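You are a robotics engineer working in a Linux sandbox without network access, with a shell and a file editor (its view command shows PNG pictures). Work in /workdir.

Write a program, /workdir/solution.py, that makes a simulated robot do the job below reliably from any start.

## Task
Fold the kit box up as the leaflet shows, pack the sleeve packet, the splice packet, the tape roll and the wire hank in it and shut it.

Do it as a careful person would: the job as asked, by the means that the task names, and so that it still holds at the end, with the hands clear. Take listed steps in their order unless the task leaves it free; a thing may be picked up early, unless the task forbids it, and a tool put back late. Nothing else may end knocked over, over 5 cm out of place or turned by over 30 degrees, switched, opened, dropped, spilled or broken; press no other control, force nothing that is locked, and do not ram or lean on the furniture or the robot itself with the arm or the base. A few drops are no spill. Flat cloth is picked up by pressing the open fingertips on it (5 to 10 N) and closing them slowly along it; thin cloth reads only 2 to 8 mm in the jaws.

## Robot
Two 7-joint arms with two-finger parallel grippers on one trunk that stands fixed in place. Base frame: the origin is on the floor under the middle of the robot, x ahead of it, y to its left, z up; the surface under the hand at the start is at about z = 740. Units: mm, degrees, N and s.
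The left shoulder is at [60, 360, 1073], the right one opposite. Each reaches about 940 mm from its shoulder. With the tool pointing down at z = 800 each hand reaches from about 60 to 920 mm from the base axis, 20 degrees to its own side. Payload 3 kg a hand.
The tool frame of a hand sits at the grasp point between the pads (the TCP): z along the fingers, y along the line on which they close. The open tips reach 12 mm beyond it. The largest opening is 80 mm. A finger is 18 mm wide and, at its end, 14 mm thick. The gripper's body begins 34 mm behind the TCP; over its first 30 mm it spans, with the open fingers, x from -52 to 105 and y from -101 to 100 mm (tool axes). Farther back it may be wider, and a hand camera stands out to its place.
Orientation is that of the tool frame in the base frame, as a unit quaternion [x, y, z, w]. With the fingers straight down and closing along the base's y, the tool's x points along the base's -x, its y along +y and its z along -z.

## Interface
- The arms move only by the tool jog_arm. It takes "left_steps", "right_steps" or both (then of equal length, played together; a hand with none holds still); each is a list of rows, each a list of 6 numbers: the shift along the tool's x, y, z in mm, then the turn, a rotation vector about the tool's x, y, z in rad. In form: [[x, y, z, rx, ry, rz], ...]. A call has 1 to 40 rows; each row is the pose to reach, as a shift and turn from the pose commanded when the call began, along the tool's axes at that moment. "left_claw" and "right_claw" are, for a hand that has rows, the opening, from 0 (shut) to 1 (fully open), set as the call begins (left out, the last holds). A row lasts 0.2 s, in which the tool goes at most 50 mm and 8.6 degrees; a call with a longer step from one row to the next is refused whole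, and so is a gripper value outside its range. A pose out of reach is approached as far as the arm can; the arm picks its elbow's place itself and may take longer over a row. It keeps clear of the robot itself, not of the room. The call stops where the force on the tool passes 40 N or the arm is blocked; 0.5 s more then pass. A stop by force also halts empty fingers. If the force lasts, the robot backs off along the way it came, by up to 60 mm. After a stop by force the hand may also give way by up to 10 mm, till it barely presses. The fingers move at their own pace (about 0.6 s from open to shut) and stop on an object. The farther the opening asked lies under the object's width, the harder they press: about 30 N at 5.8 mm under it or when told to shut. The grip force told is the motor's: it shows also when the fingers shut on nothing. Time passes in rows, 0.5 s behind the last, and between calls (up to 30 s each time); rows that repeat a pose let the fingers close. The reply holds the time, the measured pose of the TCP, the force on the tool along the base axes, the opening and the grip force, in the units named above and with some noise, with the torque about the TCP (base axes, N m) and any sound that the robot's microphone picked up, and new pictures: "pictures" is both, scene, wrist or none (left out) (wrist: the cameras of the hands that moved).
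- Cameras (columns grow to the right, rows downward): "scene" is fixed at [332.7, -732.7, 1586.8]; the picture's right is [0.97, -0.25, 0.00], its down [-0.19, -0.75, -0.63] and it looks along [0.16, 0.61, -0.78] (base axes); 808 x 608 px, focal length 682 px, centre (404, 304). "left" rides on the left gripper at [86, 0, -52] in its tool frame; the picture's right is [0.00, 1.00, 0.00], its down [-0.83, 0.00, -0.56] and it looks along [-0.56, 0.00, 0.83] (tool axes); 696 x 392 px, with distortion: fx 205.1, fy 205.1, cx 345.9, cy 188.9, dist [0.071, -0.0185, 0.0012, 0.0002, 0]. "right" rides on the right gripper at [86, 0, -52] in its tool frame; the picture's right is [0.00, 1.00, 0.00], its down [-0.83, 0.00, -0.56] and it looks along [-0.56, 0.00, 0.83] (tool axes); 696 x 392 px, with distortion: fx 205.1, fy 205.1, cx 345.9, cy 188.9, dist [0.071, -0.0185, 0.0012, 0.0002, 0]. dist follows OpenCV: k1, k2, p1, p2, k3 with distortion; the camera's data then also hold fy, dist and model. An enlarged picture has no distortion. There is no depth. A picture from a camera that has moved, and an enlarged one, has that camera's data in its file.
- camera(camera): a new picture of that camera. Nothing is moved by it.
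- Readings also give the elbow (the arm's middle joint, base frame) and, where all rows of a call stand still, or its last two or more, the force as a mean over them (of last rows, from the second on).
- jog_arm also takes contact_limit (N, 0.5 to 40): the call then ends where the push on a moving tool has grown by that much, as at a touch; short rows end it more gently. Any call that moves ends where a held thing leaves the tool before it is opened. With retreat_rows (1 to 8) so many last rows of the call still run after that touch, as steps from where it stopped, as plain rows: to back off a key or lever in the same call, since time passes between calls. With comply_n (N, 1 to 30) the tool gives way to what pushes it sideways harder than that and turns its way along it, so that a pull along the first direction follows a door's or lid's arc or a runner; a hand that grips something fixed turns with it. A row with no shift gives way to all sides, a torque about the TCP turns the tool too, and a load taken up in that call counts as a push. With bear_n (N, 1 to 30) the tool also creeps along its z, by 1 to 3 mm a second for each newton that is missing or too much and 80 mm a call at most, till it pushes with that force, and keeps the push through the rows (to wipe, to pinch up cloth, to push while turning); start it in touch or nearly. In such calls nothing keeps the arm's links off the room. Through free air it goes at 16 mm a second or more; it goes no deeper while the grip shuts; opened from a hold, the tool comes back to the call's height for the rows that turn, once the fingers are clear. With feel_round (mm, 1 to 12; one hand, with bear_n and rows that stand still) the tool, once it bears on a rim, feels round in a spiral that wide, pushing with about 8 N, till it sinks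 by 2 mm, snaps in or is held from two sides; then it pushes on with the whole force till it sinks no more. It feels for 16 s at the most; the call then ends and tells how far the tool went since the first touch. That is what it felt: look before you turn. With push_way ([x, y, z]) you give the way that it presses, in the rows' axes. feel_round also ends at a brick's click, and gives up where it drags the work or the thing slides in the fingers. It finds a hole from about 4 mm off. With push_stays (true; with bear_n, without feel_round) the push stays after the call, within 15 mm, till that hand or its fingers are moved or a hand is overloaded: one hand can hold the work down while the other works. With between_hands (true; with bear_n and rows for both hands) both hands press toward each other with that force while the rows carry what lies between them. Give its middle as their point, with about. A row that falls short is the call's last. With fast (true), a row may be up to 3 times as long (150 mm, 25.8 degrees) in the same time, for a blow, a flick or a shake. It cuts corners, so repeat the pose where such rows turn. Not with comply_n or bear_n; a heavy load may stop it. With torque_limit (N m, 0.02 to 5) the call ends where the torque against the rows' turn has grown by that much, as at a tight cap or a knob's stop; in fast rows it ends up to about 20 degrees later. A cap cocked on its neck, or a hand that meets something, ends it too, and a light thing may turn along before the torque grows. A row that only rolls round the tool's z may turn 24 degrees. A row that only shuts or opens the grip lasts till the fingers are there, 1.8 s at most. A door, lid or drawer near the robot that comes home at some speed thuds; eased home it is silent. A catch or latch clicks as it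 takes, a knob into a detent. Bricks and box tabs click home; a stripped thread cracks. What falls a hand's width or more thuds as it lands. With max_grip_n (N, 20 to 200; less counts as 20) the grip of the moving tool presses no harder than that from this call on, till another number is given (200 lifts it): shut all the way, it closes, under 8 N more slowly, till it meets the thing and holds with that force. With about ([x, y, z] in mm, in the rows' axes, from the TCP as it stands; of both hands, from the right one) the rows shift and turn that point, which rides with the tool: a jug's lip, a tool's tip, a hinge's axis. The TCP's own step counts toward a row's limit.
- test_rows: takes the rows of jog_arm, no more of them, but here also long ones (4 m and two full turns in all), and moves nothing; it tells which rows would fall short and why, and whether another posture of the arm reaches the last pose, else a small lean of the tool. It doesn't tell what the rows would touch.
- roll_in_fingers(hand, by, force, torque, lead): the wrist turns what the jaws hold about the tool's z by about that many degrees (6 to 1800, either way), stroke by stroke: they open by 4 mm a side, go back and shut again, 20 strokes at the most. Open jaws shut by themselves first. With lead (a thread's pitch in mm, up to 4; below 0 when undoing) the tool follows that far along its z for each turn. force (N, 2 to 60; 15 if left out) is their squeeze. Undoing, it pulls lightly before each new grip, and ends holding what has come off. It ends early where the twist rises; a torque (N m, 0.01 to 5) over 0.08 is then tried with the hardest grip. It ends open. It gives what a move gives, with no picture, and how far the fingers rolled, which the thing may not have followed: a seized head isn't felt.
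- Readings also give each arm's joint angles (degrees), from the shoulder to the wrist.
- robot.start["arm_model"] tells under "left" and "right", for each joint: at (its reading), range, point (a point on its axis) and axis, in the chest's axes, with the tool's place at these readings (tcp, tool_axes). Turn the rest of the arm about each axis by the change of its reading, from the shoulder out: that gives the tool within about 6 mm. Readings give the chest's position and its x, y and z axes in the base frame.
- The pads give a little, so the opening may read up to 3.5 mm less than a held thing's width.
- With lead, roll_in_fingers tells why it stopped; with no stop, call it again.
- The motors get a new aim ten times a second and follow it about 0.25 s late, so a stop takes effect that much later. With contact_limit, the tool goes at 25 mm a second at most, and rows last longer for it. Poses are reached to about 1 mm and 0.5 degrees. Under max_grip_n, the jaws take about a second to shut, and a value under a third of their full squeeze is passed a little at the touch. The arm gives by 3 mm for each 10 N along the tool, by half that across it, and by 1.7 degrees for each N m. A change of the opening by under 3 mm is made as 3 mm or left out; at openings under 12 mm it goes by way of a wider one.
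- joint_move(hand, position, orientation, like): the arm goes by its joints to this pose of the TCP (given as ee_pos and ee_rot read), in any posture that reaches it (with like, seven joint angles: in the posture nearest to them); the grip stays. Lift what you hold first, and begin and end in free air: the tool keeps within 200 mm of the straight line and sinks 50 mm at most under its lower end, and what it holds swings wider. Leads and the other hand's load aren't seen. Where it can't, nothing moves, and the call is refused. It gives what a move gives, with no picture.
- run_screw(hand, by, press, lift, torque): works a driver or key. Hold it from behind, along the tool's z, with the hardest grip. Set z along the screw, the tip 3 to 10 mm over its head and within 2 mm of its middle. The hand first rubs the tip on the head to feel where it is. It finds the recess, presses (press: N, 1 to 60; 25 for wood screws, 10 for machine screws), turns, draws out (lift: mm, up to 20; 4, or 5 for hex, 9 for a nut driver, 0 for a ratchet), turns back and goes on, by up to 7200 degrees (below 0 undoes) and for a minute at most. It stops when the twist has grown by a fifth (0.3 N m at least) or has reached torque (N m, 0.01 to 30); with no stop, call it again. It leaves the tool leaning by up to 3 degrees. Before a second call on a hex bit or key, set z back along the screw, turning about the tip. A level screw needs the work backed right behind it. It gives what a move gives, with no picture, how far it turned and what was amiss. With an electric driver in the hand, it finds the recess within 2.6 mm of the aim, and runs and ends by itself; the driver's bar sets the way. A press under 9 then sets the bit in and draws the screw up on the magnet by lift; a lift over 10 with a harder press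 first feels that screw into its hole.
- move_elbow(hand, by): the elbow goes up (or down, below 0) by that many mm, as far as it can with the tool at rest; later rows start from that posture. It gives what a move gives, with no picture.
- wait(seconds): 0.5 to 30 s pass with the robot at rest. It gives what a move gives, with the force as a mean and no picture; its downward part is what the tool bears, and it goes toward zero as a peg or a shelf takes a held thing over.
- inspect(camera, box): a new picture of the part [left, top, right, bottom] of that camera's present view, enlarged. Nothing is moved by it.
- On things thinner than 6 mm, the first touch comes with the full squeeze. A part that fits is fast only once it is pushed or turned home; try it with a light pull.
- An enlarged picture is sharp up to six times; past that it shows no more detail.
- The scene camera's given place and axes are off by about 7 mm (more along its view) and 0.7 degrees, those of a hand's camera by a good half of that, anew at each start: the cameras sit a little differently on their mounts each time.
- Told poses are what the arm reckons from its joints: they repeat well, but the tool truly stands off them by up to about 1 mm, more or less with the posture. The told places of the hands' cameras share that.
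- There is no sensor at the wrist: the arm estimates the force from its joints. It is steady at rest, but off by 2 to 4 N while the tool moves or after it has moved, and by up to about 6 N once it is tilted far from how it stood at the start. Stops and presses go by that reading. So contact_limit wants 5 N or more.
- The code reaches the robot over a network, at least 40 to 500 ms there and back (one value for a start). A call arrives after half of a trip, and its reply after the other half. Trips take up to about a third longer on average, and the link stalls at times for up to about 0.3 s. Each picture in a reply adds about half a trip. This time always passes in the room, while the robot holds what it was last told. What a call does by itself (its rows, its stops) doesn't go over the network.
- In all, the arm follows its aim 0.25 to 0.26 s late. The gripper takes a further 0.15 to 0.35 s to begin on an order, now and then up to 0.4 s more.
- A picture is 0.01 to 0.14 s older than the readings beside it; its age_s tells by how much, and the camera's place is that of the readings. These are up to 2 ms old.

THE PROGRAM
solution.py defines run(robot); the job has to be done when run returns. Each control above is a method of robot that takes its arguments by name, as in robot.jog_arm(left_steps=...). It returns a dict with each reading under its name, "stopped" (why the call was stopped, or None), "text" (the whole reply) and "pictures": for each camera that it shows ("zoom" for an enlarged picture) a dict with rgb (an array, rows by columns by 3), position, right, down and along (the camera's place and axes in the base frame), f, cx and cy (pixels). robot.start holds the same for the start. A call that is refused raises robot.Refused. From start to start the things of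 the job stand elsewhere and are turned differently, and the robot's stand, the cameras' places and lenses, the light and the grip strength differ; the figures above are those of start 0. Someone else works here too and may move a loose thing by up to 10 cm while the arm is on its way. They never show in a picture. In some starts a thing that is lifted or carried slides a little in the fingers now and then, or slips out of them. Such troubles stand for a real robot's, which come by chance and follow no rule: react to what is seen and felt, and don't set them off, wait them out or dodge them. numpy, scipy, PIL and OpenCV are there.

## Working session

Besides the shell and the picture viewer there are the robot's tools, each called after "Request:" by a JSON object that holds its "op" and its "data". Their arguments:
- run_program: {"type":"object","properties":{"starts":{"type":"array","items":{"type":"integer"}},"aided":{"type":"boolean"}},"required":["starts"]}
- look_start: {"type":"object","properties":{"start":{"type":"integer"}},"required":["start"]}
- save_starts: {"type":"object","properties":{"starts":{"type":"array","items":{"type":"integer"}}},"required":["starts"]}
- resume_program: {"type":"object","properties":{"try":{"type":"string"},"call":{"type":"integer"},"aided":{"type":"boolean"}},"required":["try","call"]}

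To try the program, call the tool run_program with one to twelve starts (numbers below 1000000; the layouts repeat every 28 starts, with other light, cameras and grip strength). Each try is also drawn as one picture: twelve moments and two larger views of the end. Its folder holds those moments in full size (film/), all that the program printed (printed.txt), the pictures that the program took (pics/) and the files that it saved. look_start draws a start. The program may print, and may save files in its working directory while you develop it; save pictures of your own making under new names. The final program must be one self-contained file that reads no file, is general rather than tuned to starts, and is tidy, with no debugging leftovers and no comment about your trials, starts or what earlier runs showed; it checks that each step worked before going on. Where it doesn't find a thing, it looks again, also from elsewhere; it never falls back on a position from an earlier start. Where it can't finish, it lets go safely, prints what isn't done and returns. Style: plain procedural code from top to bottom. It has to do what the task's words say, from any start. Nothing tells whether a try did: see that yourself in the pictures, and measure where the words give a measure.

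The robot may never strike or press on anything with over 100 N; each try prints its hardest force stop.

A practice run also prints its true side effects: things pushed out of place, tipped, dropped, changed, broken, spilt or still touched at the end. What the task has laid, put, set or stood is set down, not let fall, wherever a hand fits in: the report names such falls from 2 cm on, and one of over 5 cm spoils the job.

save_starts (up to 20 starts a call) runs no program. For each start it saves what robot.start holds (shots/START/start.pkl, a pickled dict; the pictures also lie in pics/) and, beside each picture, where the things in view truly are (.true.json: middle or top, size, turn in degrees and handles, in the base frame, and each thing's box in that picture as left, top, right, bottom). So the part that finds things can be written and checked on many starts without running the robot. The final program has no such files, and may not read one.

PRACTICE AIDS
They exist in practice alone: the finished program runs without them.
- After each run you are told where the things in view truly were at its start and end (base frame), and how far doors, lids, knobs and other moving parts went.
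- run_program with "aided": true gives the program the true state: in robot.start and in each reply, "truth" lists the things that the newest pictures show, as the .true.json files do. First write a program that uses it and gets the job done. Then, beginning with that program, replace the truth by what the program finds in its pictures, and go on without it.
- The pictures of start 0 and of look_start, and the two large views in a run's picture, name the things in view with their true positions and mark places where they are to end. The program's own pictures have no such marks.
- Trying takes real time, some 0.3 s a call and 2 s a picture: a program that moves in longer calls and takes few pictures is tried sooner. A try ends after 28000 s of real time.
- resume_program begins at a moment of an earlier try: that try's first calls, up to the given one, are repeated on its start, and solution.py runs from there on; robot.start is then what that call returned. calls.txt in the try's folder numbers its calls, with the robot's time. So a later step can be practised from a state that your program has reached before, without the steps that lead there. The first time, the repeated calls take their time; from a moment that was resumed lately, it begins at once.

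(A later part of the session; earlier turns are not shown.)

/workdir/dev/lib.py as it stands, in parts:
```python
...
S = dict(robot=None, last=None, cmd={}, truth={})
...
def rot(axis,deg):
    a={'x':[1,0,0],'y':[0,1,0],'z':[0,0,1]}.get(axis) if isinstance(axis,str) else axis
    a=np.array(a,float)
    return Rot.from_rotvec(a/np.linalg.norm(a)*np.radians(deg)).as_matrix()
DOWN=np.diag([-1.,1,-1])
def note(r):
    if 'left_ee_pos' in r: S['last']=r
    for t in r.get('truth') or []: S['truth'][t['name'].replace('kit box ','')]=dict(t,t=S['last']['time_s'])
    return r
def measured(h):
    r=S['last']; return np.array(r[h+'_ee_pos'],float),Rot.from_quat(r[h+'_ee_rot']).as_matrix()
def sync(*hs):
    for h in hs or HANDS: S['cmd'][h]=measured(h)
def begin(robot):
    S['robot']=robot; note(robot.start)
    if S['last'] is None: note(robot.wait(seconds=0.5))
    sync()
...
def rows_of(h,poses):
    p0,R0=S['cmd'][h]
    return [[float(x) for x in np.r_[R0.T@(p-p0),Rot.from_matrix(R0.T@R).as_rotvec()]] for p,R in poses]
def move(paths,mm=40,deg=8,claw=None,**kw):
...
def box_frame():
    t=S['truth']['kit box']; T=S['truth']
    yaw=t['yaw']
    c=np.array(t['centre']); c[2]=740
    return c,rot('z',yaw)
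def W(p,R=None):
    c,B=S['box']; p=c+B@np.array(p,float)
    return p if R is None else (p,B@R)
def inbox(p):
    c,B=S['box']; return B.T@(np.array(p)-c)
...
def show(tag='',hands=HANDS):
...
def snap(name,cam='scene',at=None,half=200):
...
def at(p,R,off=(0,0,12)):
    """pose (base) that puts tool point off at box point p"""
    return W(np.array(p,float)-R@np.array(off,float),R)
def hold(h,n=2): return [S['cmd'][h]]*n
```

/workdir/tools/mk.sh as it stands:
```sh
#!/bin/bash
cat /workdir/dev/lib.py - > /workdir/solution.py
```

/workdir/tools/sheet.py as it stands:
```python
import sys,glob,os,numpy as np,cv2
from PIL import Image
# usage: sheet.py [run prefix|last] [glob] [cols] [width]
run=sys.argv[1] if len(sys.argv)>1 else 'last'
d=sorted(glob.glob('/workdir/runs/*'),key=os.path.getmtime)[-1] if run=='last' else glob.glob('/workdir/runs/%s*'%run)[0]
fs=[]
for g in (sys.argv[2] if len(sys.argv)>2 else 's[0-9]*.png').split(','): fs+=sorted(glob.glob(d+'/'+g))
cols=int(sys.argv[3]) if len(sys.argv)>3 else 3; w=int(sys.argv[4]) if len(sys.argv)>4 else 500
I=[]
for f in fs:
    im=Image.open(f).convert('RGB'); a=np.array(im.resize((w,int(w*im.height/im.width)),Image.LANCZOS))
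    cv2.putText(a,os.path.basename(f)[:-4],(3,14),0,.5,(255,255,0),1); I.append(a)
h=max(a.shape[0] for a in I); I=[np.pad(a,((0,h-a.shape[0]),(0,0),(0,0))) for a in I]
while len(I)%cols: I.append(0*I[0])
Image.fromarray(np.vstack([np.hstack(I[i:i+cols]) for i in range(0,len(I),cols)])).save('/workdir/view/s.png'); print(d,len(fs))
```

Request:
{"op": "run_program", "data": {"starts": [21], "aided": true}}

```text
start 21: the program ran to its end; ended at 191 s after 88 calls; force stops 0; side effects: none; picture: runs/014_start21/film.png
truly, at the start (base frame, mm): kit box middle [594.0, -164.0, 741.0], turned -14.0 degrees; sleeve packet middle [740.0, -504.0, 750.0], turned -6.0 degrees; kit box inside top [595.0, -162.0, 743.0], turned -14.0 degrees; splice packet middle [514.0, -504.0, 750.0], turned 18.0 degrees; tape roll middle [737.0, 323.0, 749.0], turned -174.0 degrees; wire hank middle [596.0, 351.0, 750.0], turned 155.0 degrees; kit box left lid wing middle [548.0, 99.0, 741.0], turned to 0.0 degrees (shut 90.0, open 0.0); kit box left back ear middle [509.0, -17.0, 741.0], turned to 0.0 degrees (shut 90.0, open 0.0); kit box lid middle [652.0, 70.0, 741.0], turned to 0.0 degrees (shut 90.0, open 0.0); kit box inner wall middle [551.0, -341.0, 741.0], turned to -0.0 degrees (shut 90.0, open 0.0); kit box wall top middle [558.0, -313.0, 741.0], turned to -0.0 degrees (shut 90.0, open 0.0); kit box back wall middle [624.0, -44.0, 741.0], turned to -0.0 degrees (shut 90.0, open 0.0); kit box left front ear middle [451.0, -255.0, 741.0], turned to -0.0 degrees (shut 90.0, open 0.0); kit box front wall middle [565.0, -284.0, 741.0], turned to -0.0 degrees (shut 90.0, open 0.0); kit box left side middle [480.0, -136.0, 741.0], turned to 0.0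 degrees (shut 90.0, open 0.0); kit box lid flap middle [679.0, 180.0, 741.0], turned to 0.0 degrees (shut 90.0, open 0.0)
truly, at the end (base frame, mm): kit box middle [602.0, -167.0, 742.0], turned -11.0 degrees; sleeve packet middle [740.0, -504.0, 750.0], turned -6.0 degrees; kit box inside top [602.0, -166.0, 743.0], turned -11.0 degrees; splice packet middle [514.0, -504.0, 750.0], turned 18.0 degrees; tape roll middle [737.0, 323.0, 749.0], turned -174.0 degrees; wire hank middle [596.0, 351.0, 750.0], turned 155.0 degrees; kit box right side middle [717.0, -191.0, 742.0], turned to 0.0 degrees (shut 90.0, open 0.0); kit box right front ear middle [693.0, -311.0, 742.0], turned to 0.0 degrees (shut 90.0, open 0.0); kit box left side middle [486.0, -144.0, 742.0], turned to 0.0 degrees (shut 90.0, open 0.0); kit box back wall middle [626.0, -46.0, 742.0], turned to 0.0 degrees (shut 90.0, open 0.0); kit box left back ear middle [510.0, -24.0, 742.0], turned to 0.1 degrees (shut 90.0, open 0.0); kit box front wall middle [577.0, -288.0, 742.0], turned to 0.0 degrees (shut 90.0, open 0.0); kit box wall top middle [571.0, -317.0, 742.0], turned to -0.0 degrees (shut 90.0, open 0.0); kit box inner wall middle [565.0, -346.0, 742.0], turned to -0.0 degrees (shut 90.0, open 0.0); kit box right back ear middle [742.0, -71.0, 742.0], turned to 0.0 degrees (shut 90.0, open 0.0); kit box left front ear middle [462.0, -264.0, 742.0], turned to 0.0 degrees (shut 90.0, open 0.0)
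truly, parts that move: kit box left lid wing turns from 90 (shut) to 0 (open) degrees: 0 at the start, 0 to 0 on the way, 0 at the end; kit box left back ear turns from 90 (shut) to 0 (open) degrees: 0 at the start, 0 to 0.1 on the way, 0.1 at the end; kit box lid turns from 90 (shut) to 0 (open) degrees: 0 at the start, 0 to 0 on the way, -0 at the end; kit box inner wall turns from 90 (shut) to 0 (open) degrees: -0 at the start, -0 to -0 on the way, -0 at the end; kit box wall top turns from 90 (shut) to 0 (open) degrees: -0 at the start, -0 to -0 on the way, -0 at the end; kit box back wall turns from 90 (shut) to 0 (open) degrees: -0 at the start, -0 to -0 on the way, 0 at the end; kit box left front ear turns from 90 (shut) to 0 (open) degrees: -0 at the start, -0 to 0.1 on the way, 0 at the end; kit box front wall turns from 90 (shut) to 0 (open) degrees: -0 at the start, -0 to -0 on the way, 0 at the end
held t=6  box[2, 0, 1] y-14 t0 |l [40.9, 34.5, 4.9] F[-9.3, 3.1, 23.2] w80
tilt2 F6 v1 t=14 Ls=5 box[2, 0, 1] y-13 t0 |r [-101.9, -50.9, 6.4] F[-5.2, -0.2, -2.9] w80
tilt2 F9 v1 t=25 Ls=4 box[2, 0, 1] y-13 t0 |r [-102.1, -51.3, 5.3] F[-8.8, -1.1, -1.9] w80
tilt2 F9 v6 t=36 Ls=4 box[0, 0, 1] y-13 t0 |r [-103.9, -49.8, 5.7] F[-6.4, 1.0, -4.0] w80
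tilt2 F12 v6 t=46 Ls=4 box[1, 0, 1] y-13 t0 |r [-103.3, -49.1, 5.2] F[-8.9, 1.5, -4.1] w80
tilt4 F12 v1 t=57 Ls=4 box[1, 0, 1] y-12 t0 |r [-101.9, -51.3, 7.0] F[-11.0, 0.7, -1.8] w80
tilt4 F12 v6 t=67 Ls=3 box[1, 0, 1] y-12 t0 |r [-103.4, -50.5, 6.4] F[-9.0, 0.9, -1.2] w80
tilt6 F12 v2 t=77 Ls=5 box[2, 0, 1] y-11 t0 |r [-100.9, -51.2, 9.2] F[-8.9, 0.6, -1.8] w80
tilt8 F12 v2 t=88 Ls=1 box[0, 0, 1] y-11 t0 |r [-99.4, -50.3, 12.5] F[-0.9, 1.4, -0.9] w80
held t=101  box[-1, 0, 1] y-11 t0 |l [-39.2, 34.8, 4.9] F[-8.1, 4.9, 25.1] w80
tilt2 F6 v1 t=109 Rs=4 box[0, 0, 1] y-11 t0 |r [104.1, -51.4, 5.5] F[7.2, 0.8, -1.6] w80
tilt2 F9 v1 t=120 Rs=5 box[0, 0, 1] y-11 t0 |r [103.8, -50.5, 6.3] F[9.1, 1.6, -3.6] w80
tilt2 F9 v6 t=131 Rs=4 box[0, 0, 1] y-11 t0 |r [103.5, -50.3, 5.4] F[8.9, 1.9, -1.8] w80
tilt2 F12 v6 t=141 Rs=6 box[0, 0, 1] y-11 t0 |r [103.0, -51.0, 6.7] F[10.1, 0.3, -2.7] w80
tilt4 F12 v1 t=152 Rs=7 box[-1, -1, 1] y-12 t0 |r [101.8, -51.5, 10.0] F[11.1, 0.8, -3.2] w80
tilt4 F12 v6 t=163  box[0, 0, 1] y-12 t0 |r [94.5, -50.0, 10.2] F[2.3, 0.9, -1.4] w80
tilt6 F12 v2 t=173  box[0, 0, 1] y-11 t0 |r [92.3, -49.7, 12.5] F[1.2, 1.5, -1.3] w80
tilt8 F12 v2 t=185  box[0, 0, 1] y-12 t0 |r [95.6, -49.8, 13.1] F[2.5, 1.1, 0.0] w80
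```

```bash
cd /workdir; tools/mk.sh <<'E'
def run(robot):
    begin(robot); S['box']=box_frame()
    RL=rot('x',-14)@rot('z',-90)@DOWN
    y=-50
    for s,name in ((-1,'left side'),):
        move({'left':[at((-s*40,35,100),RL),at((-s*40,35,10),RL)],'right':[at((s*110,y,110),rot('z',90)@DOWN)]},claw={'left':80})
        move({'left':[at((-s*40,35,-8),RL)]*3},mm=4); snap('a','right'); show('held',['left'])
        R,off=rot('y',s*2)@rot('z',90)@DOWN,(0,-s*40,12)
        S['box']=box_frame()
        move({'right':[at((s*149,y,10),R,off),at((s*149,y,4),R,off)]})
        move({'right':[at((s*147,y,0),R,off)]*2},mm=1.5)
        way=(R.T@[-s,0,0]).tolist()
        def arc(a): return at((s*(93.5+53.5*np.cos(np.radians(a))),y,53.5*np.sin(np.radians(a))),R,off)
        r=move({'right':hold('right',5)+[arc(a) for a in (2,4,7,10,14,18,22,26,30,35,40,45,50)]},mm=9,bear_n=10,push_way=way); show('lift',['right']); print(r['text'].split('\n')[-2:])
        sync('right')
        def arc2(a):
            b=np.radians(a)
            if a<86: return at((s*(91.5+53.5*np.cos(b)+1.5*np.sin(b)-4),y,53.5*np.sin(b)-np.interp(a,[50,80],[1,10])),R,off)
            return at((s*(91.5+43*np.cos(b)+1.5*np.sin(b)-2),y,1.5+43*np.sin(b)-1.5*np.cos(b)),R,off)
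        a0=55
        for t in (0,0,3,10,30,60,120):
            move({'right':[arc2(b) for b in np.arange(a0,136,8)]+[arc2(136)]},mm=15); show('a',['right'])
            for k in range(0,t,30): note(robot.wait(seconds=min(30,t)))
            a0=80
            move({'right':[arc2(b) for b in (120,105,90)]+[at((s*130,y,40),R,off)]*3},mm=15); show(' back after %d'%t,[])
        for k in range(4): note(robot.wait(seconds=30)); show('w',[])
E
```

```text
(no output)
```

Request:
{"op": "run_program", "data": {"starts": [21], "aided": true}}

```text
start 21: the program ran to its end; ended at 409 s after 33 calls; force stops 0; side effects: wj box is still touched; wj box right side is still touched; picture: runs/015_start21/film.png
truly, at the start (base frame, mm): kit box middle [594.0, -164.0, 741.0], turned -14.0 degrees; sleeve packet middle [740.0, -504.0, 750.0], turned -6.0 degrees; kit box inside top [595.0, -162.0, 743.0], turned -14.0 degrees; splice packet middle [514.0, -504.0, 750.0], turned 18.0 degrees; tape roll middle [737.0, 323.0, 749.0], turned -174.0 degrees; wire hank middle [596.0, 351.0, 750.0], turned 155.0 degrees; kit box left lid wing middle [548.0, 99.0, 741.0], turned to 0.0 degrees (shut 90.0, open 0.0); kit box left back ear middle [509.0, -17.0, 741.0], turned to 0.0 degrees (shut 90.0, open 0.0); kit box lid middle [652.0, 70.0, 741.0], turned to 0.0 degrees (shut 90.0, open 0.0); kit box inner wall middle [551.0, -341.0, 741.0], turned to -0.0 degrees (shut 90.0, open 0.0); kit box wall top middle [558.0, -313.0, 741.0], turned to -0.0 degrees (shut 90.0, open 0.0); kit box back wall middle [624.0, -44.0, 741.0], turned to -0.0 degrees (shut 90.0, open 0.0); kit box left front ear middle [451.0, -255.0, 741.0], turned to -0.0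 degrees (shut 90.0, open 0.0); kit box front wall middle [565.0, -284.0, 741.0], turned to -0.0 degrees (shut 90.0, open 0.0); kit box left side middle [480.0, -136.0, 741.0], turned to 0.0 degrees (shut 90.0, open 0.0); kit box lid flap middle [679.0, 180.0, 741.0], turned to 0.0 degrees (shut 90.0, open 0.0)
truly, at the end (base frame, mm): kit box middle [599.0, -166.0, 741.0], turned -13.0 degrees; sleeve packet middle [740.0, -504.0, 750.0], turned -6.0 degrees; kit box inside top [600.0, -164.0, 743.0], turned -13.0 degrees; splice packet middle [514.0, -504.0, 750.0], turned 18.0 degrees; tape roll middle [737.0, 323.0, 749.0], turned -174.0 degrees; wire hank middle [596.0, 351.0, 750.0], turned 155.0 degrees; kit box left side middle [484.0, -140.0, 741.0], turned to 0.0 degrees (shut 90.0, open 0.0); kit box right side middle [714.0, -192.0, 741.0], turned to 0.0 degrees (shut 90.0, open 0.0); kit box left front ear middle [457.0, -259.0, 742.0], turned to -0.0 degrees (shut 90.0, open 0.0); kit box back wall middle [627.0, -46.0, 741.0], turned to 0.0 degrees (shut 90.0, open 0.0); kit box right back ear middle [742.0, -73.0, 742.0], turned to 0.0 degrees (shut 90.0, open 0.0); kit box front wall middle [572.0, -286.0, 741.0], turned to -0.0 degrees (shut 90.0, open 0.0); kit box wall top middle [565.0, -315.0, 741.0], turned to -0.0 degrees (shut 90.0, open 0.0); kit box inner wall middle [559.0, -344.0, 741.0], turned to 0.0 degrees (shut 90.0, open 0.0); kit box right front ear middle [687.0, -312.0, 742.0], turned to -0.0 degrees (shut 90.0, open 0.0); kit box left back ear middle [512.0, -20.0, 742.0], turned to 0.0 degrees (shut 90.0, open 0.0)
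truly, parts that move: kit box left lid wing turns from 90 (shut) to 0 (open) degrees: 0 at the start, 0 to 0 on the way, 0 at the end; kit box left back ear turns from 90 (shut) to 0 (open) degrees: 0 at the start, 0 to 0 on the way, 0 at the end; kit box lid turns from 90 (shut) to 0 (open) degrees: 0 at the start, 0 to 0 on the way, -0 at the end; kit box inner wall turns from 90 (shut) to 0 (open) degrees: -0 at the start, -0 to -0 on the way, 0 at the end; kit box wall top turns from 90 (shut) to 0 (open) degrees: -0 at the start, -0 to -0 on the way, -0 at the end; kit box back wall turns from 90 (shut) to 0 (open) degrees: -0 at the start, -0 to -0 on the way, 0 at the end; kit box left front ear turns from 90 (shut) to 0 (open) degrees: -0 at the start, -0 to -0 on the way, -0 at the end; kit box front wall turns from 90 (shut) to 0 (open) degrees: -0 at the start, -0 to -0 on the way, -0 at the end
held t=6  box[2, 0, 1] y-14 t0 |l [40.9, 34.5, 4.9] F[-9.3, 3.1, 23.2] w80
lift t=15  box[4, 0, 1] y-13 t0 |r [-72.8, -50.2, 42.7] F[-1.7, 0.4, -1.8] w80
['chest position: [-0.6, 0.0, 1073.1]', 'chest axes: [[1.0, 0.0, 0.0004], [0.0, 1.0, -0.0001], [-0.0004, 0.0001, 1.0]]']
a t=19  box[4, 0, 1] y-13 t0 |r [-19.9, -50.2, 33.5] F[1.0, 0.5, 0.7] w80
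 back after 0 t=21  box[4, 0, 1] y-13 t0
a t=24  box[4, 0, 1] y-13 t0 |r [-19.5, -49.7, 34.1] F[-0.9, 0.1, 1.7] w80
 back after 0 t=27  box[4, 0, 1] y-13 t0
a t=30  box[4, 0, 1] y-13 t0 |r [-19.4, -49.6, 33.6] F[0.0, 0.8, 1.0] w80
 back after 3 t=36  box[4, 0, 1] y-13 t0
a t=39  box[4, 0, 1] y-13 t0 |r [-19.7, -49.6, 33.6] F[-0.4, 0.1, 1.4] w80
 back after 10 t=52  box[4, 0, 1] y-13 t0
a t=55  box[4, 0, 1] y-13 t0 |r [-19.5, -50.4, 33.6] F[0.1, 1.4, 2.7] w80
 back after 30 t=89  box[4, 0, 1] y-13 t0
a t=92  box[4, 0, 1] y-13 t0 |r [-19.3, -49.8, 34.2] F[-0.4, 0.7, 1.0] w80
 back after 60 t=156  box[4, 0, 1] y-13 t0
a t=159  box[4, 0, 1] y-13 t0 |r [-19.4, -49.7, 33.7] F[0.1, 1.3, 0.8] w80
 back after 120 t=285  box[3, 0, 1] y-13 t0
w t=316  box[3, 0, 1] y-13 t0
w t=347  box[3, 0, 1] y-13 t0
w t=378  box[3, 0, 1] y-13 t0
w t=409  box[3, 0, 1] y-13 t0
```

```bash
cd /workdir; tools/mk.sh <<'E'
def run(robot):
    begin(robot); S['box']=box_frame()
    RL=rot('x',-14)@rot('z',-90)@DOWN
    s=-1
    move({'left':[at((-s*40,45,100),RL),at((-s*40,45,10),RL)],'right':[at((s*110,-45,110),rot('z',90)@DOWN)]},claw={'left':80})
    move({'left':[at((-s*40,45,-8),RL)]*3},mm=4); snap('a','right')
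    V={'pad':(rot('y',s*2.3)@rot('z',90)@DOWN,(0,-s*40,12),80,-40),'outer':(rot('z',90)@DOWN,(0,s*22,12),15,-20),'side':(DOWN,(-9,0,12),80,0),'side3':(rot('y',3)@DOWN,(-9,0,12),80,0)}
    for v,(R,off,w,y) in V.items():
        move({'right':[at((s*155,y,30),R,off)]},claw={'right':w})
        for z in (-1.5,-.5,0.5,1.2):
            S['box']=box_frame()
            move({'right':[at((s*150,y,10),R,off),at((s*150,y,4),R,off)]+[at((s*(148+k/2),y,max(k,z)),R,off) for k in (3,2,1,0,-1,-2,-2)]})
            z0=inbox(measured('right')[0]+measured('right')[1]@off)[2]
            way=(R.T@[-s,0,0]).tolist(); p0=S['cmd']['right']
            r=move({'right':hold('right',3)+[(p0[0]+[0,0,7-z],p0[1])]*2},mm=2,bear_n=9,push_way=way); show('%s z%.1f %.1f'%(v,z,z0),['right'])
            sync('right')
            move({'right':[at((s*155,y,10),R,off)]*3}); sync('right')
            move({'right':[at((s*125,y,10),R,off),at((s*125,y,3),R,off),at((s*125,y,3),R,off),at((s*125,y,10),R,off)]},mm=2)
E
```

```text
(no output)
```

Request:
{"op": "run_program", "data": {"starts": [21], "aided": true}}

```text
start 21: the program ran to its end; ended at 186 s after 71 calls; force stops 1, the hardest at 40 N; side effects: wj box is still touched; picture: runs/016_start21/film.png
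truly, at the start (base frame, mm): kit box middle [594.0, -164.0, 741.0], turned -14.0 degrees; sleeve packet middle [740.0, -504.0, 750.0], turned -6.0 degrees; kit box inside top [595.0, -162.0, 743.0], turned -14.0 degrees; splice packet middle [514.0, -504.0, 750.0], turned 18.0 degrees; tape roll middle [737.0, 323.0, 749.0], turned -174.0 degrees; wire hank middle [596.0, 351.0, 750.0], turned 155.0 degrees; kit box left lid wing middle [548.0, 99.0, 741.0], turned to 0.0 degrees (shut 90.0, open 0.0); kit box left back ear middle [509.0, -17.0, 741.0], turned to 0.0 degrees (shut 90.0, open 0.0); kit box lid middle [652.0, 70.0, 741.0], turned to 0.0 degrees (shut 90.0, open 0.0); kit box inner wall middle [551.0, -341.0, 741.0], turned to -0.0 degrees (shut 90.0, open 0.0); kit box wall top middle [558.0, -313.0, 741.0], turned to -0.0 degrees (shut 90.0, open 0.0); kit box back wall middle [624.0, -44.0, 741.0], turned to -0.0 degrees (shut 90.0, open 0.0); kit box left front ear middle [451.0, -255.0, 741.0], turned to -0.0 degrees (shut 90.0, open 0.0); kit box front wall middle [565.0, -284.0, 741.0], turned to -0.0 degrees (shut 90.0, open 0.0); kit box left side middle [480.0, -136.0, 741.0], turned to 0.0 degrees (shut 90.0, open 0.0); kit box lid flap middle [679.0, 180.0, 741.0], turned to 0.0 degrees (shut 90.0, open 0.0)
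truly, at the end (base frame, mm): kit box middle [600.0, -167.0, 741.0], turned -12.0 degrees; sleeve packet middle [740.0, -504.0, 750.0], turned -6.0 degrees; kit box inside top [601.0, -165.0, 743.0], turned -12.0 degrees; splice packet middle [514.0, -504.0, 750.0], turned 18.0 degrees; tape roll middle [737.0, 323.0, 749.0], turned -174.0 degrees; wire hank middle [596.0, 351.0, 750.0], turned 155.0 degrees; kit box left side middle [485.0, -142.0, 742.0], turned to 0.7 degrees (shut 90.0, open 0.0); kit box back wall middle [627.0, -47.0, 741.0], turned to 0.0 degrees (shut 90.0, open 0.0); kit box right side middle [716.0, -193.0, 742.0], turned to 0.0 degrees (shut 90.0, open 0.0); kit box right back ear middle [742.0, -73.0, 742.0], turned to 0.0 degrees (shut 90.0, open 0.0); kit box left front ear middle [459.0, -261.0, 742.0], turned to 0.0 degrees (shut 90.0, open 0.0); kit box left back ear middle [512.0, -22.0, 742.0], turned to 0.0 degrees (shut 90.0, open 0.0); kit box front wall middle [574.0, -287.0, 742.0], turned to 0.0 degrees (shut 90.0, open 0.0); kit box right front ear middle [689.0, -312.0, 742.0], turned to 0.0 degrees (shut 90.0, open 0.0); kit box lid middle [653.0, 68.0, 741.0], turned to -0.0 degrees (shut 90.0, open 0.0); kit box wall top middle [567.0, -317.0, 742.0], turned to -0.0 degrees (shut 90.0, open 0.0)
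truly, parts that move: kit box left lid wing turns from 90 (shut) to 0 (open) degrees: 0 at the start, 0 to 0 on the way, 0 at the end; kit box left back ear turns from 90 (shut) to 0 (open) degrees: 0 at the start, 0 to 0 on the way, 0 at the end; kit box lid turns from 90 (shut) to 0 (open) degrees: 0 at the start, 0 to 0 on the way, -0 at the end; kit box inner wall turns from 90 (shut) to 0 (open) degrees: -0 at the start, -0 to -0 on the way, -0 at the end; kit box wall top turns from 90 (shut) to 0 (open) degrees: -0 at the start, -0 to -0 on the way, -0 at the end; kit box back wall turns from 90 (shut) to 0 (open) degrees: -0 at the start, -0 to -0 on the way, 0 at the end; kit box left front ear turns from 90 (shut) to 0 (open) degrees: -0 at the start, -0 to -0 on the way, 0 at the end; kit box front wall turns from 90 (shut) to 0 (open) degrees: -0 at the start, -0 to -0 on the way, 0 at the end
pad z-1.5 0.6 t=14 Ls=5 box[2, 0, 1] y-13 t0 |r [-101.6, -41.2, 6.9] F[-6.6, -0.5, -4.5] w80
pad z-0.5 0.6 t=26 Ls=6 box[0, 0, 1] y-13 t0 |r [-103.8, -40.0, 6.9] F[-6.1, 1.8, -3.2] w80
pad z0.5 0.6 t=39 Ls=5 box[1, 0, 1] y-13 t0 |r [-103.2, -40.4, 6.9] F[-6.8, 0.1, -3.0] w80
pad z1.2 1.5 t=51 Ls=5 box[0, 0, 1] y-13 t0 |r [-103.3, -40.5, 6.8] F[-8.0, 0.7, -3.3] w80
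outer z-1.5 0.1 t=66 Ls=5 box[1, -1, 1] y-13 t0 |r [-164.4, -21.1, 5.1] F[-6.9, 3.6, -3.0] w14
outer z-0.5 0.3 t=78 Ls=5 box[0, 0, 1] y-13 t0 |r [-165.5, -20.2, 5.4] F[-6.7, 3.1, -2.7] w14
outer z0.5 0.8 t=90 Ls=5 box[0, 0, 1] y-13 t0 |r [-165.7, -20.1, 5.5] F[-5.8, 2.8, -3.9] w14
outer z1.2 1.7 t=102 Ls=4 box[0, 0, 1] y-13 t0 |r [-165.6, -19.9, 5.5] F[-8.1, 1.1, -1.4] w14
side z-1.5 0.1 t=119 Ls=5 box[0, 0, 1] y-12 t0 |r [-153.2, -0.2, 6.0] F[-7.5, 0.2, -2.2] w80
side z-0.5 0.5 t=128 Ls=1 box[0, 0, 1] y-13 t0 |r [-154.0, 0.4, 7.7] F[-1.9, 0.9, -1.3] w80
side z0.5 0.4 t=138 Ls=1 box[0, 0, 1] y-13 t0 |r [-150.6, -0.0, 6.9] F[0.8, 1.1, -0.5] w80
side z1.2 1.0 t=147 Ls=1 box[0, 0, 1] y-13 t0 |r [-158.0, -0.3, 6.8] F[-1.1, 0.8, -1.0] w80
  STOP stopped in row 4 (right hand): the force on the tool passed its limit at 40 N (the readings are from
side3 z-1.5 0.2 t=156 Ls=1 box[0, 0, 1] y-13 t0 |r [-171.2, 0.7, 0.6] F[-0.0, -0.4, 0.6] w80
side3 z-0.5 0.3 t=165 Ls=1 box[0, 0, 1] y-13 t0 |r [-167.0, 0.6, 6.8] F[0.4, 1.3, -0.1] w80
side3 z0.5 0.9 t=173 Ls=1 box[0, 0, 1] y-13 t0 |r [-160.7, -0.9, 7.4] F[-1.1, 1.8, -0.5] w80
side3 z1.2 1.3 t=182 Ls=1 box[0, 0, 1] y-12 t0 |r [-158.8, 0.9, 8.1] F[-0.1, 1.2, 0.0] w80
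```

```bash
cd /workdir; cat >> dev/lib.py <<'E'
def tip(h,off=(0,0,12)):
    p,R=measured(h); return inbox(p+R@np.array(off,float))
def force(h): return S['box'][1].T@np.array(S['last'][h+'_wrist_force'])
def up(*hs,dz=80):
    return move({h:[(S['cmd'][h][0]+[0,0,dz],S['cmd'][h][1])] for h in hs})
def wait(t):
    while t>0: note(S['robot'].wait(seconds=min(30,max(.5,t)))); t-=30
E
tools/mk.sh <<'E'
def run(robot):
    begin(robot); S['box']=box_frame()
    for s,h,k in ((-1,'right','left'),(1,'left','right')):
        Y={'left':20,'right':-20}; y=Y[h]
        R,off=DOWN,(s*9,0,12)
        move({k:[at((-s*75,Y[k],110),DOWN),at((-s*75,Y[k],80),DOWN)],h:[at((s*150,y,110),R,off),at((s*150,y,80),R,off)]})
        Rk=DOWN if s<0 else rot('y',8)@DOWN
        move({k:[at((-s*70,Y[k],10),Rk)],h:[at((s*150,y,6),R,off)]})
        move({k:[at((-s*70,Y[k],-7),Rk)]*3},mm=3); snap('a',h); show('held',[k])
        S['box']=box_frame()
        move({h:[at((s*149,y,.3),R,off),at((s*147,y,.3),R,off),at((s*140,y,.3),R,off),at((s*140,y,.3),R,off)]},mm=1.5); show('push',[h])
        way=(R.T@[-s,0,0]).tolist()
        def arc(a): return at((s*(86.5+53.5*np.cos(np.radians(a))),y,.3+53.5*np.sin(np.radians(a))),R,off)
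        r=move({h:[arc(a) for a in (2,4,7,10,14,18,22,26,30,35,40,45,50)]},mm=9); show('lift',[h])
        def arc2(a):
            b=np.radians(a)
            if a<86: return at((s*(91.5+53.5*np.cos(b)+1.5*np.sin(b)-6),y,53.5*np.sin(b)-np.interp(a,[50,80],[0,10])),R,off)
            return at((s*(91.5+43*np.cos(b)+1.5*np.sin(b)-2),y,1.5+43*np.sin(b)-1.5*np.cos(b)),R,off)
        a0=55; top=136 if s<0 else 150
        for t in ((0,0,3,10,30,60) if s<0 else (0,10,30)):
            move({h:[arc2(b) for b in np.arange(a0,top,8)]+[arc2(top)]},mm=15); show('a',[h])
            wait(t)
            a0=80
            move({h:[arc2(b) for b in (120,105,90)]+[at((s*125,y,40),R,off)]*3},mm=15); show(' back after %d'%t,[])
        snap('a',at=W((0,0,50)),half=300)
        up('left','right')
    for k in range(2): wait(30); show('w',[])
E
```

```text
(no output)
```

Request:
{"op": "run_program", "data": {"starts": [21], "aided": true}}

```text
start 21: the program ran to its end; ended at 290 s after 43 calls; force stops 0; side effects: none; picture: runs/017_start21/film.png
truly, at the start (base frame, mm): kit box middle [594.0, -164.0, 741.0], turned -14.0 degrees; sleeve packet middle [740.0, -504.0, 750.0], turned -6.0 degrees; kit box inside top [595.0, -162.0, 743.0], turned -14.0 degrees; splice packet middle [514.0, -504.0, 750.0], turned 18.0 degrees; tape roll middle [737.0, 323.0, 749.0], turned -174.0 degrees; wire hank middle [596.0, 351.0, 750.0], turned 155.0 degrees; kit box left lid wing middle [548.0, 99.0, 741.0], turned to 0.0 degrees (shut 90.0, open 0.0); kit box left back ear middle [509.0, -17.0, 741.0], turned to 0.0 degrees (shut 90.0, open 0.0); kit box lid middle [652.0, 70.0, 741.0], turned to 0.0 degrees (shut 90.0, open 0.0); kit box inner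 wall middle [551.0, -341.0, 741.0], turned to -0.0 degrees (shut 90.0, open 0.0); kit box wall top middle [558.0, -313.0, 741.0], turned to -0.0 degrees (shut 90.0, open 0.0); kit box back wall middle [624.0, -44.0, 741.0], turned to -0.0 degrees (shut 90.0, open 0.0); kit box left front ear middle [451.0, -255.0, 741.0], turned to -0.0 degrees (shut 90.0, open 0.0); kit box front wall middle [565.0, -284.0, 741.0], turned to -0.0 degrees (shut 90.0, open 0.0); kit box left side middle [480.0, -136.0, 741.0], turned to 0.0 degrees (shut 90.0, open 0.0); kit box lid flap middle [679.0, 180.0, 741.0], turned to 0.0 degrees (shut 90.0, open 0.0)
truly, at the end (base frame, mm): kit box middle [594.0, -164.0, 741.0], turned -14.0 degrees; sleeve packet middle [740.0, -504.0, 750.0], turned -6.0 degrees; kit box inside top [595.0, -162.0, 743.0], turned -14.0 degrees; splice packet middle [514.0, -504.0, 750.0], turned 18.0 degrees; tape roll middle [737.0, 323.0, 749.0], turned -174.0 degrees; wire hank middle [596.0, 351.0, 750.0], turned 155.0 degrees; kit box left side middle [480.0, -136.0, 741.0], turned to 0.0 degrees (shut 90.0, open 0.0); kit box left front ear middle [451.0, -255.0, 741.0], turned to -0.0 degrees (shut 90.0, open 0.0); kit box right side middle [709.0, -192.0, 741.0], turned to 0.0 degrees (shut 90.0, open 0.0); kit box left back ear middle [509.0, -17.0, 741.0], turned to 0.0 degrees (shut 90.0, open 0.0); kit box right back ear middle [738.0, -73.0, 741.0], turned to 0.0 degrees (shut 90.0, open 0.0); kit box back wall middle [624.0, -44.0, 741.0], turned to -0.0 degrees (shut 90.0, open 0.0); kit box right front ear middle [680.0, -311.0, 741.0], turned to -0.0 degrees (shut 90.0, open 0.0); kit box front wall middle [565.0, -284.0, 741.0], turned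 to -0.0 degrees (shut 90.0, open 0.0); kit box wall top middle [558.0, -313.0, 741.0], turned to -0.0 degrees (shut 90.0, open 0.0); kit box inner wall middle [551.0, -341.0, 741.0], turned to -0.0 degrees (shut 90.0, open 0.0)
truly, parts that move: kit box left lid wing turns from 90 (shut) to 0 (open) degrees: 0 at the start, 0 to 0 on the way, 0 at the end; kit box left back ear turns from 90 (shut) to 0 (open) degrees: 0 at the start, 0 to 0 on the way, 0 at the end; kit box lid turns from 90 (shut) to 0 (open) degrees: 0 at the start, 0 to 0 on the way, 0 at the end; kit box inner wall turns from 90 (shut) to 0 (open) degrees: -0 at the start, -0 to -0 on the way, -0 at the end; kit box wall top turns from 90 (shut) to 0 (open) degrees: -0 at the start, -0 to -0 on the way, -0 at the end; kit box back wall turns from 90 (shut) to 0 (open) degrees: -0 at the start, -0 to -0 on the way, -0 at the end; kit box left front ear turns from 90 (shut) to 0 (open) degrees: -0 at the start, -0 to -0 on the way, -0 at the end; kit box front wall turns from 90 (shut) to 0 (open) degrees: -0 at the start, -0 to -0 on the way, -0 at the end
held t=7  box[0, 0, 1] y-14 t0 |l [68.7, 19.8, 7.9] F[-1.2, 0.1, 0.2] w80
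push t=10  box[0, 0, 1] y-14 t0 |r [-158.0, -19.8, 0.8] F[2.3, 1.5, 1.6] w80
lift t=12  box[0, 0, 1] y-14 t0 |r [-158.0, -19.8, 0.7] F[2.3, 1.6, 1.6] w80
a t=13  box[0, 0, 1] y-14 t0 |r [-158.0, -19.8, 0.8] F[2.2, 1.6, 1.6] w80
 back after 0 t=15  box[0, 0, 1] y-14 t0
a t=18  box[0, 0, 1] y-14 t0 |r [-157.9, -20.0, 0.7] F[0.7, 1.5, 0.6] w80
 back after 0 t=20  box[0, 0, 1] y-14 t0
a t=23  box[0, 0, 1] y-14 t0 |r [-157.8, -20.6, 0.6] F[-0.8, 0.5, 0.4] w80
 back after 3 t=30  box[0, 0, 1] y-14 t0
a t=32  box[0, 0, 1] y-14 t0 |r [-158.4, -20.0, 0.7] F[-0.5, 1.1, 0.3] w80
 back after 10 t=46  box[0, 0, 1] y-14 t0
a t=49  box[0, 0, 1] y-14 t0 |r [-158.1, -19.8, 0.4] F[-0.2, 0.0, 1.5] w80
 back after 30 t=82  box[0, 0, 1] y-14 t0
a t=85  box[0, 0, 1] y-14 t0 |r [-158.0, -19.7, 0.5] F[-0.4, 2.6, -0.4] w80
 back after 60 t=149  box[0, 0, 1] y-14 t0
held t=158  box[0, 0, 1] y-14 t0 |r [-198.6, -20.0, 15.5] F[-0.3, 0.8, 1.3] w80
push t=161  box[0, 0, 1] y-14 t0 |l [65.8, 22.0, 37.3] F[0.4, 1.1, -0.9] w80
lift t=165  box[0, 0, 1] y-14 t0 |l [46.3, 22.1, 77.9] F[-0.2, 1.2, -2.4] w80
a t=169  box[0, 0, 1] y-14 t0 |l [1.3, 22.0, 78.5] F[-0.4, 0.5, -1.5] w80
 back after 0 t=172  box[0, 0, 1] y-14 t0
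a t=175  box[0, 0, 1] y-14 t0 |l [1.4, 21.9, 78.9] F[0.7, 1.9, -1.1] w80
 back after 10 t=188  box[0, 0, 1] y-14 t0
a t=191  box[0, 0, 1] y-14 t0 |l [1.1, 21.6, 78.8] F[0.1, -0.3, -0.5] w80
 back after 30 t=225  box[0, 0, 1] y-14 t0
w t=258  box[0, 0, 1] y-14 t0
w t=289  box[0, 0, 1] y-14 t0
```

```bash
cd /workdir; python3 tools/sheet.py last 's02*,s04*' 2 600; tools/mk.sh <<'E'
import time
def run(robot):
    begin(robot); S['box']=box_frame()
    print(robot.start['text'].split('chest axes')[1]); print([k for k in robot.start])
    print(robot.start['left_joint angles'],robot.start['right_joint angles'])
    t=time.time()
    r=robot.test_rows(right_steps=rows_of('right',[at((-150+k*10,-20,10),DOWN) for k in range(5)])); print(r,time.time()-t)
    r=robot.test_rows(right_steps=rows_of('right',[at((-160,-100,10),DOWN)]+[at((-150+k*20,-100,10),DOWN) for k in range(8)])); print(r['text'])
E
```

```text
/workdir/runs/017_start21 2
```

Request:
{"op": "resume_program", "data": {"try": "017_start21", "call": 5, "aided": true}}

```text
start 21: the program ran to its end; ended at 11 s after 2 calls; force stops 0; side effects: none; picture: runs/018_start21/film.png
truly, at the start (base frame, mm): kit box middle [594.0, -164.0, 741.0], turned -14.0 degrees; sleeve packet middle [740.0, -504.0, 750.0], turned -6.0 degrees; kit box inside top [595.0, -162.0, 743.0], turned -14.0 degrees; splice packet middle [514.0, -504.0, 750.0], turned 18.0 degrees; tape roll middle [737.0, 323.0, 749.0], turned -174.0 degrees; wire hank middle [596.0, 351.0, 750.0], turned 155.0 degrees; kit box left lid wing middle [548.0, 99.0, 741.0], turned to 0.0 degrees (shut 90.0, open 0.0); kit box left back ear middle [509.0, -17.0, 741.0], turned to 0.0 degrees (shut 90.0, open 0.0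); kit box lid middle [652.0, 70.0, 741.0], turned to 0.0 degrees (shut 90.0, open 0.0); kit box inner wall middle [551.0, -341.0, 741.0], turned to -0.0 degrees (shut 90.0, open 0.0); kit box wall top middle [558.0, -313.0, 741.0], turned to -0.0 degrees (shut 90.0, open 0.0); kit box back wall middle [624.0, -44.0, 741.0], turned to -0.0 degrees (shut 90.0, open 0.0); kit box left front ear middle [451.0, -255.0, 741.0], turned to -0.0 degrees (shut 90.0, open 0.0); kit box front wall middle [565.0, -284.0, 741.0], turned to -0.0 degrees (shut 90.0, open 0.0); kit box left side middle [480.0, -136.0, 741.0], turned to 0.0 degrees (shut 90.0, open 0.0); kit box lid flap middle [679.0, 180.0, 741.0], turned to 0.0 degrees (shut 90.0, open 0.0)
truly, at the end (base frame, mm): kit box middle [594.0, -164.0, 741.0], turned -14.0 degrees; sleeve packet middle [740.0, -504.0, 750.0], turned -6.0 degrees; kit box inside top [595.0, -162.0, 743.0], turned -14.0 degrees; splice packet middle [514.0, -504.0, 750.0], turned 18.0 degrees; tape roll middle [737.0, 323.0, 749.0], turned -174.0 degrees; wire hank middle [596.0, 351.0, 750.0], turned 155.0 degrees; kit box left side middle [480.0, -136.0, 741.0], turned to 0.0 degrees (shut 90.0, open 0.0); kit box right side middle [709.0, -192.0, 741.0], turned to 0.0 degrees (shut 90.0, open 0.0); kit box left front ear middle [451.0, -255.0, 741.0], turned to -0.0 degrees (shut 90.0, open 0.0); kit box right back ear middle [738.0, -73.0, 741.0], turned to 0.0 degrees (shut 90.0, open 0.0); kit box back wall middle [624.0, -44.0, 741.0], turned to -0.0 degrees (shut 90.0, open 0.0); kit box left back ear middle [509.0, -17.0, 741.0], turned to 0.0 degrees (shut 90.0, open 0.0); kit box right front ear middle [680.0, -311.0, 741.0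], turned to -0.0 degrees (shut 90.0, open 0.0); kit box front wall middle [565.0, -284.0, 741.0], turned to -0.0 degrees (shut 90.0, open 0.0); kit box wall top middle [558.0, -313.0, 741.0], turned to -0.0 degrees (shut 90.0, open 0.0); kit box inner wall middle [551.0, -341.0, 741.0], turned to -0.0 degrees (shut 90.0, open 0.0)
truly, parts that move: kit box left lid wing turns from 90 (shut) to 0 (open) degrees: 0 at the start, 0 to 0 on the way, 0 at the end; kit box left back ear turns from 90 (shut) to 0 (open) degrees: 0 at the start, 0 to 0 on the way, 0 at the end; kit box lid turns from 90 (shut) to 0 (open) degrees: 0 at the start, 0 to 0 on the way, 0 at the end; kit box inner wall turns from 90 (shut) to 0 (open) degrees: -0 at the start, -0 to -0 on the way, -0 at the end; kit box wall top turns from 90 (shut) to 0 (open) degrees: -0 at the start, -0 to -0 on the way, -0 at the end; kit box back wall turns from 90 (shut) to 0 (open) degrees: -0 at the start, -0 to -0 on the way, -0 at the end; kit box left front ear turns from 90 (shut) to 0 (open) degrees: -0 at the start, -0 to -0 on the way, -0 at the end; kit box front wall turns from 90 (shut) to 0 (open) degrees: -0 at the start, -0 to -0 on the way, -0 at the end
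e': 'splice packet', 'centre': [514.0, -504.0, 750.0], 'size': [70.0, 48.0, 21.0], 'yaw': 18.0, 'tilt': 0, 'foot_top_z': [740.0, 761.0]}, {'name': 'tape roll', 'centre': [737.0, 323.0, 749.0], 'size': [54.0, 54.0, 19.0], 'yaw': -174.0, 'tilt': 0, 'foot_top_z': [740.0, 759.0]}, {'name': 'wire hank', 'centre': [596.0, 351.0, 750.0], 'size': [108.0, 40.0, 20.0], 'yaw': 155.0, 'tilt': 0, 'foot_top_z': [740.0, 760.0]}, {'name': 'kit box left side', 'centre': [480.0, -136.0, 741.0], 'moves': 'turns', 'axis': [0.24, 0.97, 0.0], 'pivot': [506.0, -142.0, 741.0], 'now': 0.0, 'shut_open': [90.0, 0.0]}, {'name': 'kit box right side', 'centre': [709.0, -192.0, 741.0], 'moves': 'turns', 'axis': [-0.24, -0.97, 0.0], 'pivot': [683.0, -186.0, 741.0], 'now': 0.0, 'shut_open': [90.0, 0.0]}, {'name': 'kit box left front ear', 'centre': [451.0, -255.0, 741.0], 'handles': [[456.0, -279.0, 741.0]], 'moves': 'turns', 'axis': [-0.97, 0.24, 0.0], 'pivot': [457.0, -226.0, 741.0], 'now': -0.0, 'shut_open': [90.0, 0.0]}, {'name': 'kit box right back ear', 'centre': [738.0, -73.0, 741.0], 'handles': [[740.0, -50.0, 741.0]], 'moves': 'turns', 'axis': [0.97, -0.24, 0.0], 'pivot': [732.0, -102.0, 741.0], 'now': 0.0, 'shut_open': [90.0, 0.0]}, {'name': 'kit box back wall', 'centre': [624.0, -44.0, 741.0], 'moves': 'turns', 'axis': [0.97, -0.24, 0.0], 'pivot': [618.0, -70.0, 741.0], 'now': -0.0, 'shut_open': [90.0, 0.0]}, {'name': 'kit box left back ear', 'centre': [509.0, -17.0, 741.0], 'handles': [[525.0, 3.0, 741.0]], 'moves': 'turns', 'axis': [0.97, -0.24, 0.0], 'pivot': [501.0, -45.0, 741.0], 'now': 0.0, 'shut_open': [90.0, 0.0]}, {'name': 'kit box right front ear', 'centre': [680.0, -311.0, 741.0], 'handles': [[670.0, -332.0, 741.0]], 'moves': 'turns', 'axis': [-0.97, 0.24, 0.0], 'pivot': [688.0, -283.0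, 741.0], 'now': -0.0, 'shut_open': [90.0, 0.0]}, {'name': 'kit box front wall', 'centre': [565.0, -284.0, 741.0], 'moves': 'turns', 'axis': [-0.97, 0.24, 0.0], 'pivot': [571.0, -258.0, 741.0], 'now': -0.0, 'shut_open': [90.0, 0.0]}, {'name': 'kit box wall top', 'centre': [558.0, -313.0, 741.0], 'moves': 'turns', 'axis': [-0.97, 0.24, 0.0], 'pivot': [559.0, -309.0, 741.0], 'now': -0.0, 'shut_open': [90.0, 0.0]}, {'name': 'kit box inner wall', 'centre': [551.0, -341.0, 741.0], 'handles': [[547.0, -359.0, 741.0]], 'moves': 'turns', 'axis': [-0.97, 0.24, 0.0], 'pivot': [557.0, -316.0, 741.0], 'now': -0.0, 'shut_open': [90.0, 0.0]}], 'pictures': {}} 0.3406097888946533
every row is in reach
```

View /workdir/view/s.png

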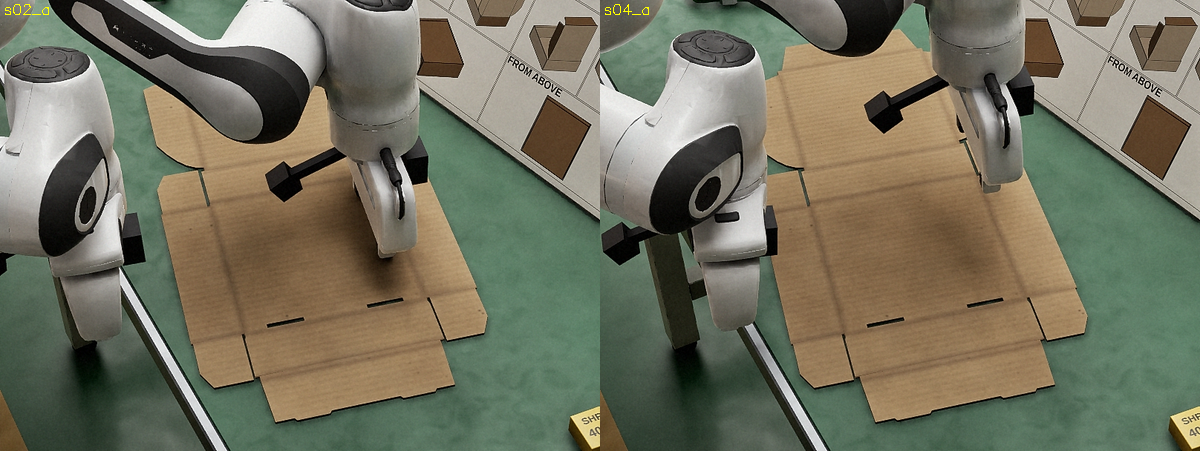

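```bash
cd /workdir; cut -c1-700 runs/018_start21/printed.txt
```

```text
: [[1.0, 0.0, 0.0], [0.0, 1.0, 0.0], [0.0, 0.0, 1.0]]
['stopped', 'text', 'time_s', 'left_ee_pos', 'left_ee_rot', 'left_wrist_force', 'left_torque', 'left_gripper_width', 'left_grasp_force', 'left_joint angles', 'left_elbow', 'right_ee_pos', 'right_ee_rot', 'right_wrist_force', 'right_torque', 'right_gripper_width', 'right_grasp_force', 'right_joint angles', 'right_elbow', 'right hand out of reach, approached as far as the arm can', "right joints allow a turn about the tool's z of", 'chest position', 'chest axes', 'truth', 'pictures', 'arm_model']
[31.8, 86.9, 35.2, 25.9, -37.4, 72.0, 33.1] [18.2, 24.8, 7.6, 146.3, -19.8, 9.7, 58.3]
{'stopped': None, 'text': 'right hand would fall short: row 1, 2, 3, 4, 5 (row 1: the arm would meet the other arm; short by 12.0 mm and 0.0 degrees; no clear posture reaches the last pose from here; it does with the tool turned by [15.0, -4.0, 0.0] degrees about the base axes)', 'right hand would fall short': 'row 1, 2, 3, 4, 5 (row 1: the arm would meet the other arm; short by 12.0 mm and 0.0 degrees; no clear posture reaches the last pose from here; it does with the tool turned by [15.0, -4.0, 0.0] degrees about the base axes)', 'truth': [{'name': 'kit box', 'centre': [594.0, -164.0, 741.0], 'size': [183.0, 193.0, 3.0], 'yaw': -14.0, 'tilt': 0, 'foot_top_z': [740.0, 743.0]}, {'name': 'sle
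every row is in reach
```

```bash
cd /workdir
cat > tools/top.py <<'E'
import pickle,numpy as np,cv2
from PIL import Image
I=[]
for s in range(28):
    p=pickle.load(open(f'shots/{s}/start.pkl','rb'))['pictures']['scene']
    k=5.
    Y,X=np.meshgrid(np.arange(700,-700,-k),np.arange(1100,200,-k))
    d=np.stack([X,Y,0*X+740],-1)-p['position'];z=d@p['along'];u=d@p['right']/z*p['f']+p['cx'];v=d@p['down']/z*p['f']+p['cy']
    im=cv2.remap(cv2.GaussianBlur(p['rgb'],(0,0),1),u.astype('f4'),v.astype('f4'),cv2.INTER_LINEAR)
    for x in (300,400,500,700,800,900): im[int((1100-x)/k),::4]=(255,255,0) if x in (400,800) else (0,255,255)
    cv2.putText(im,str(s),(2,14),0,.5,(255,0,255),2); I.append(im)
I+=[0*I[0]]*2
Image.fromarray(np.vstack([np.hstack(I[i:i+6]) for i in range(0,30,6)])).save('view/s.png')
E
python3 tools/top.py
```

```text
(no output)
```

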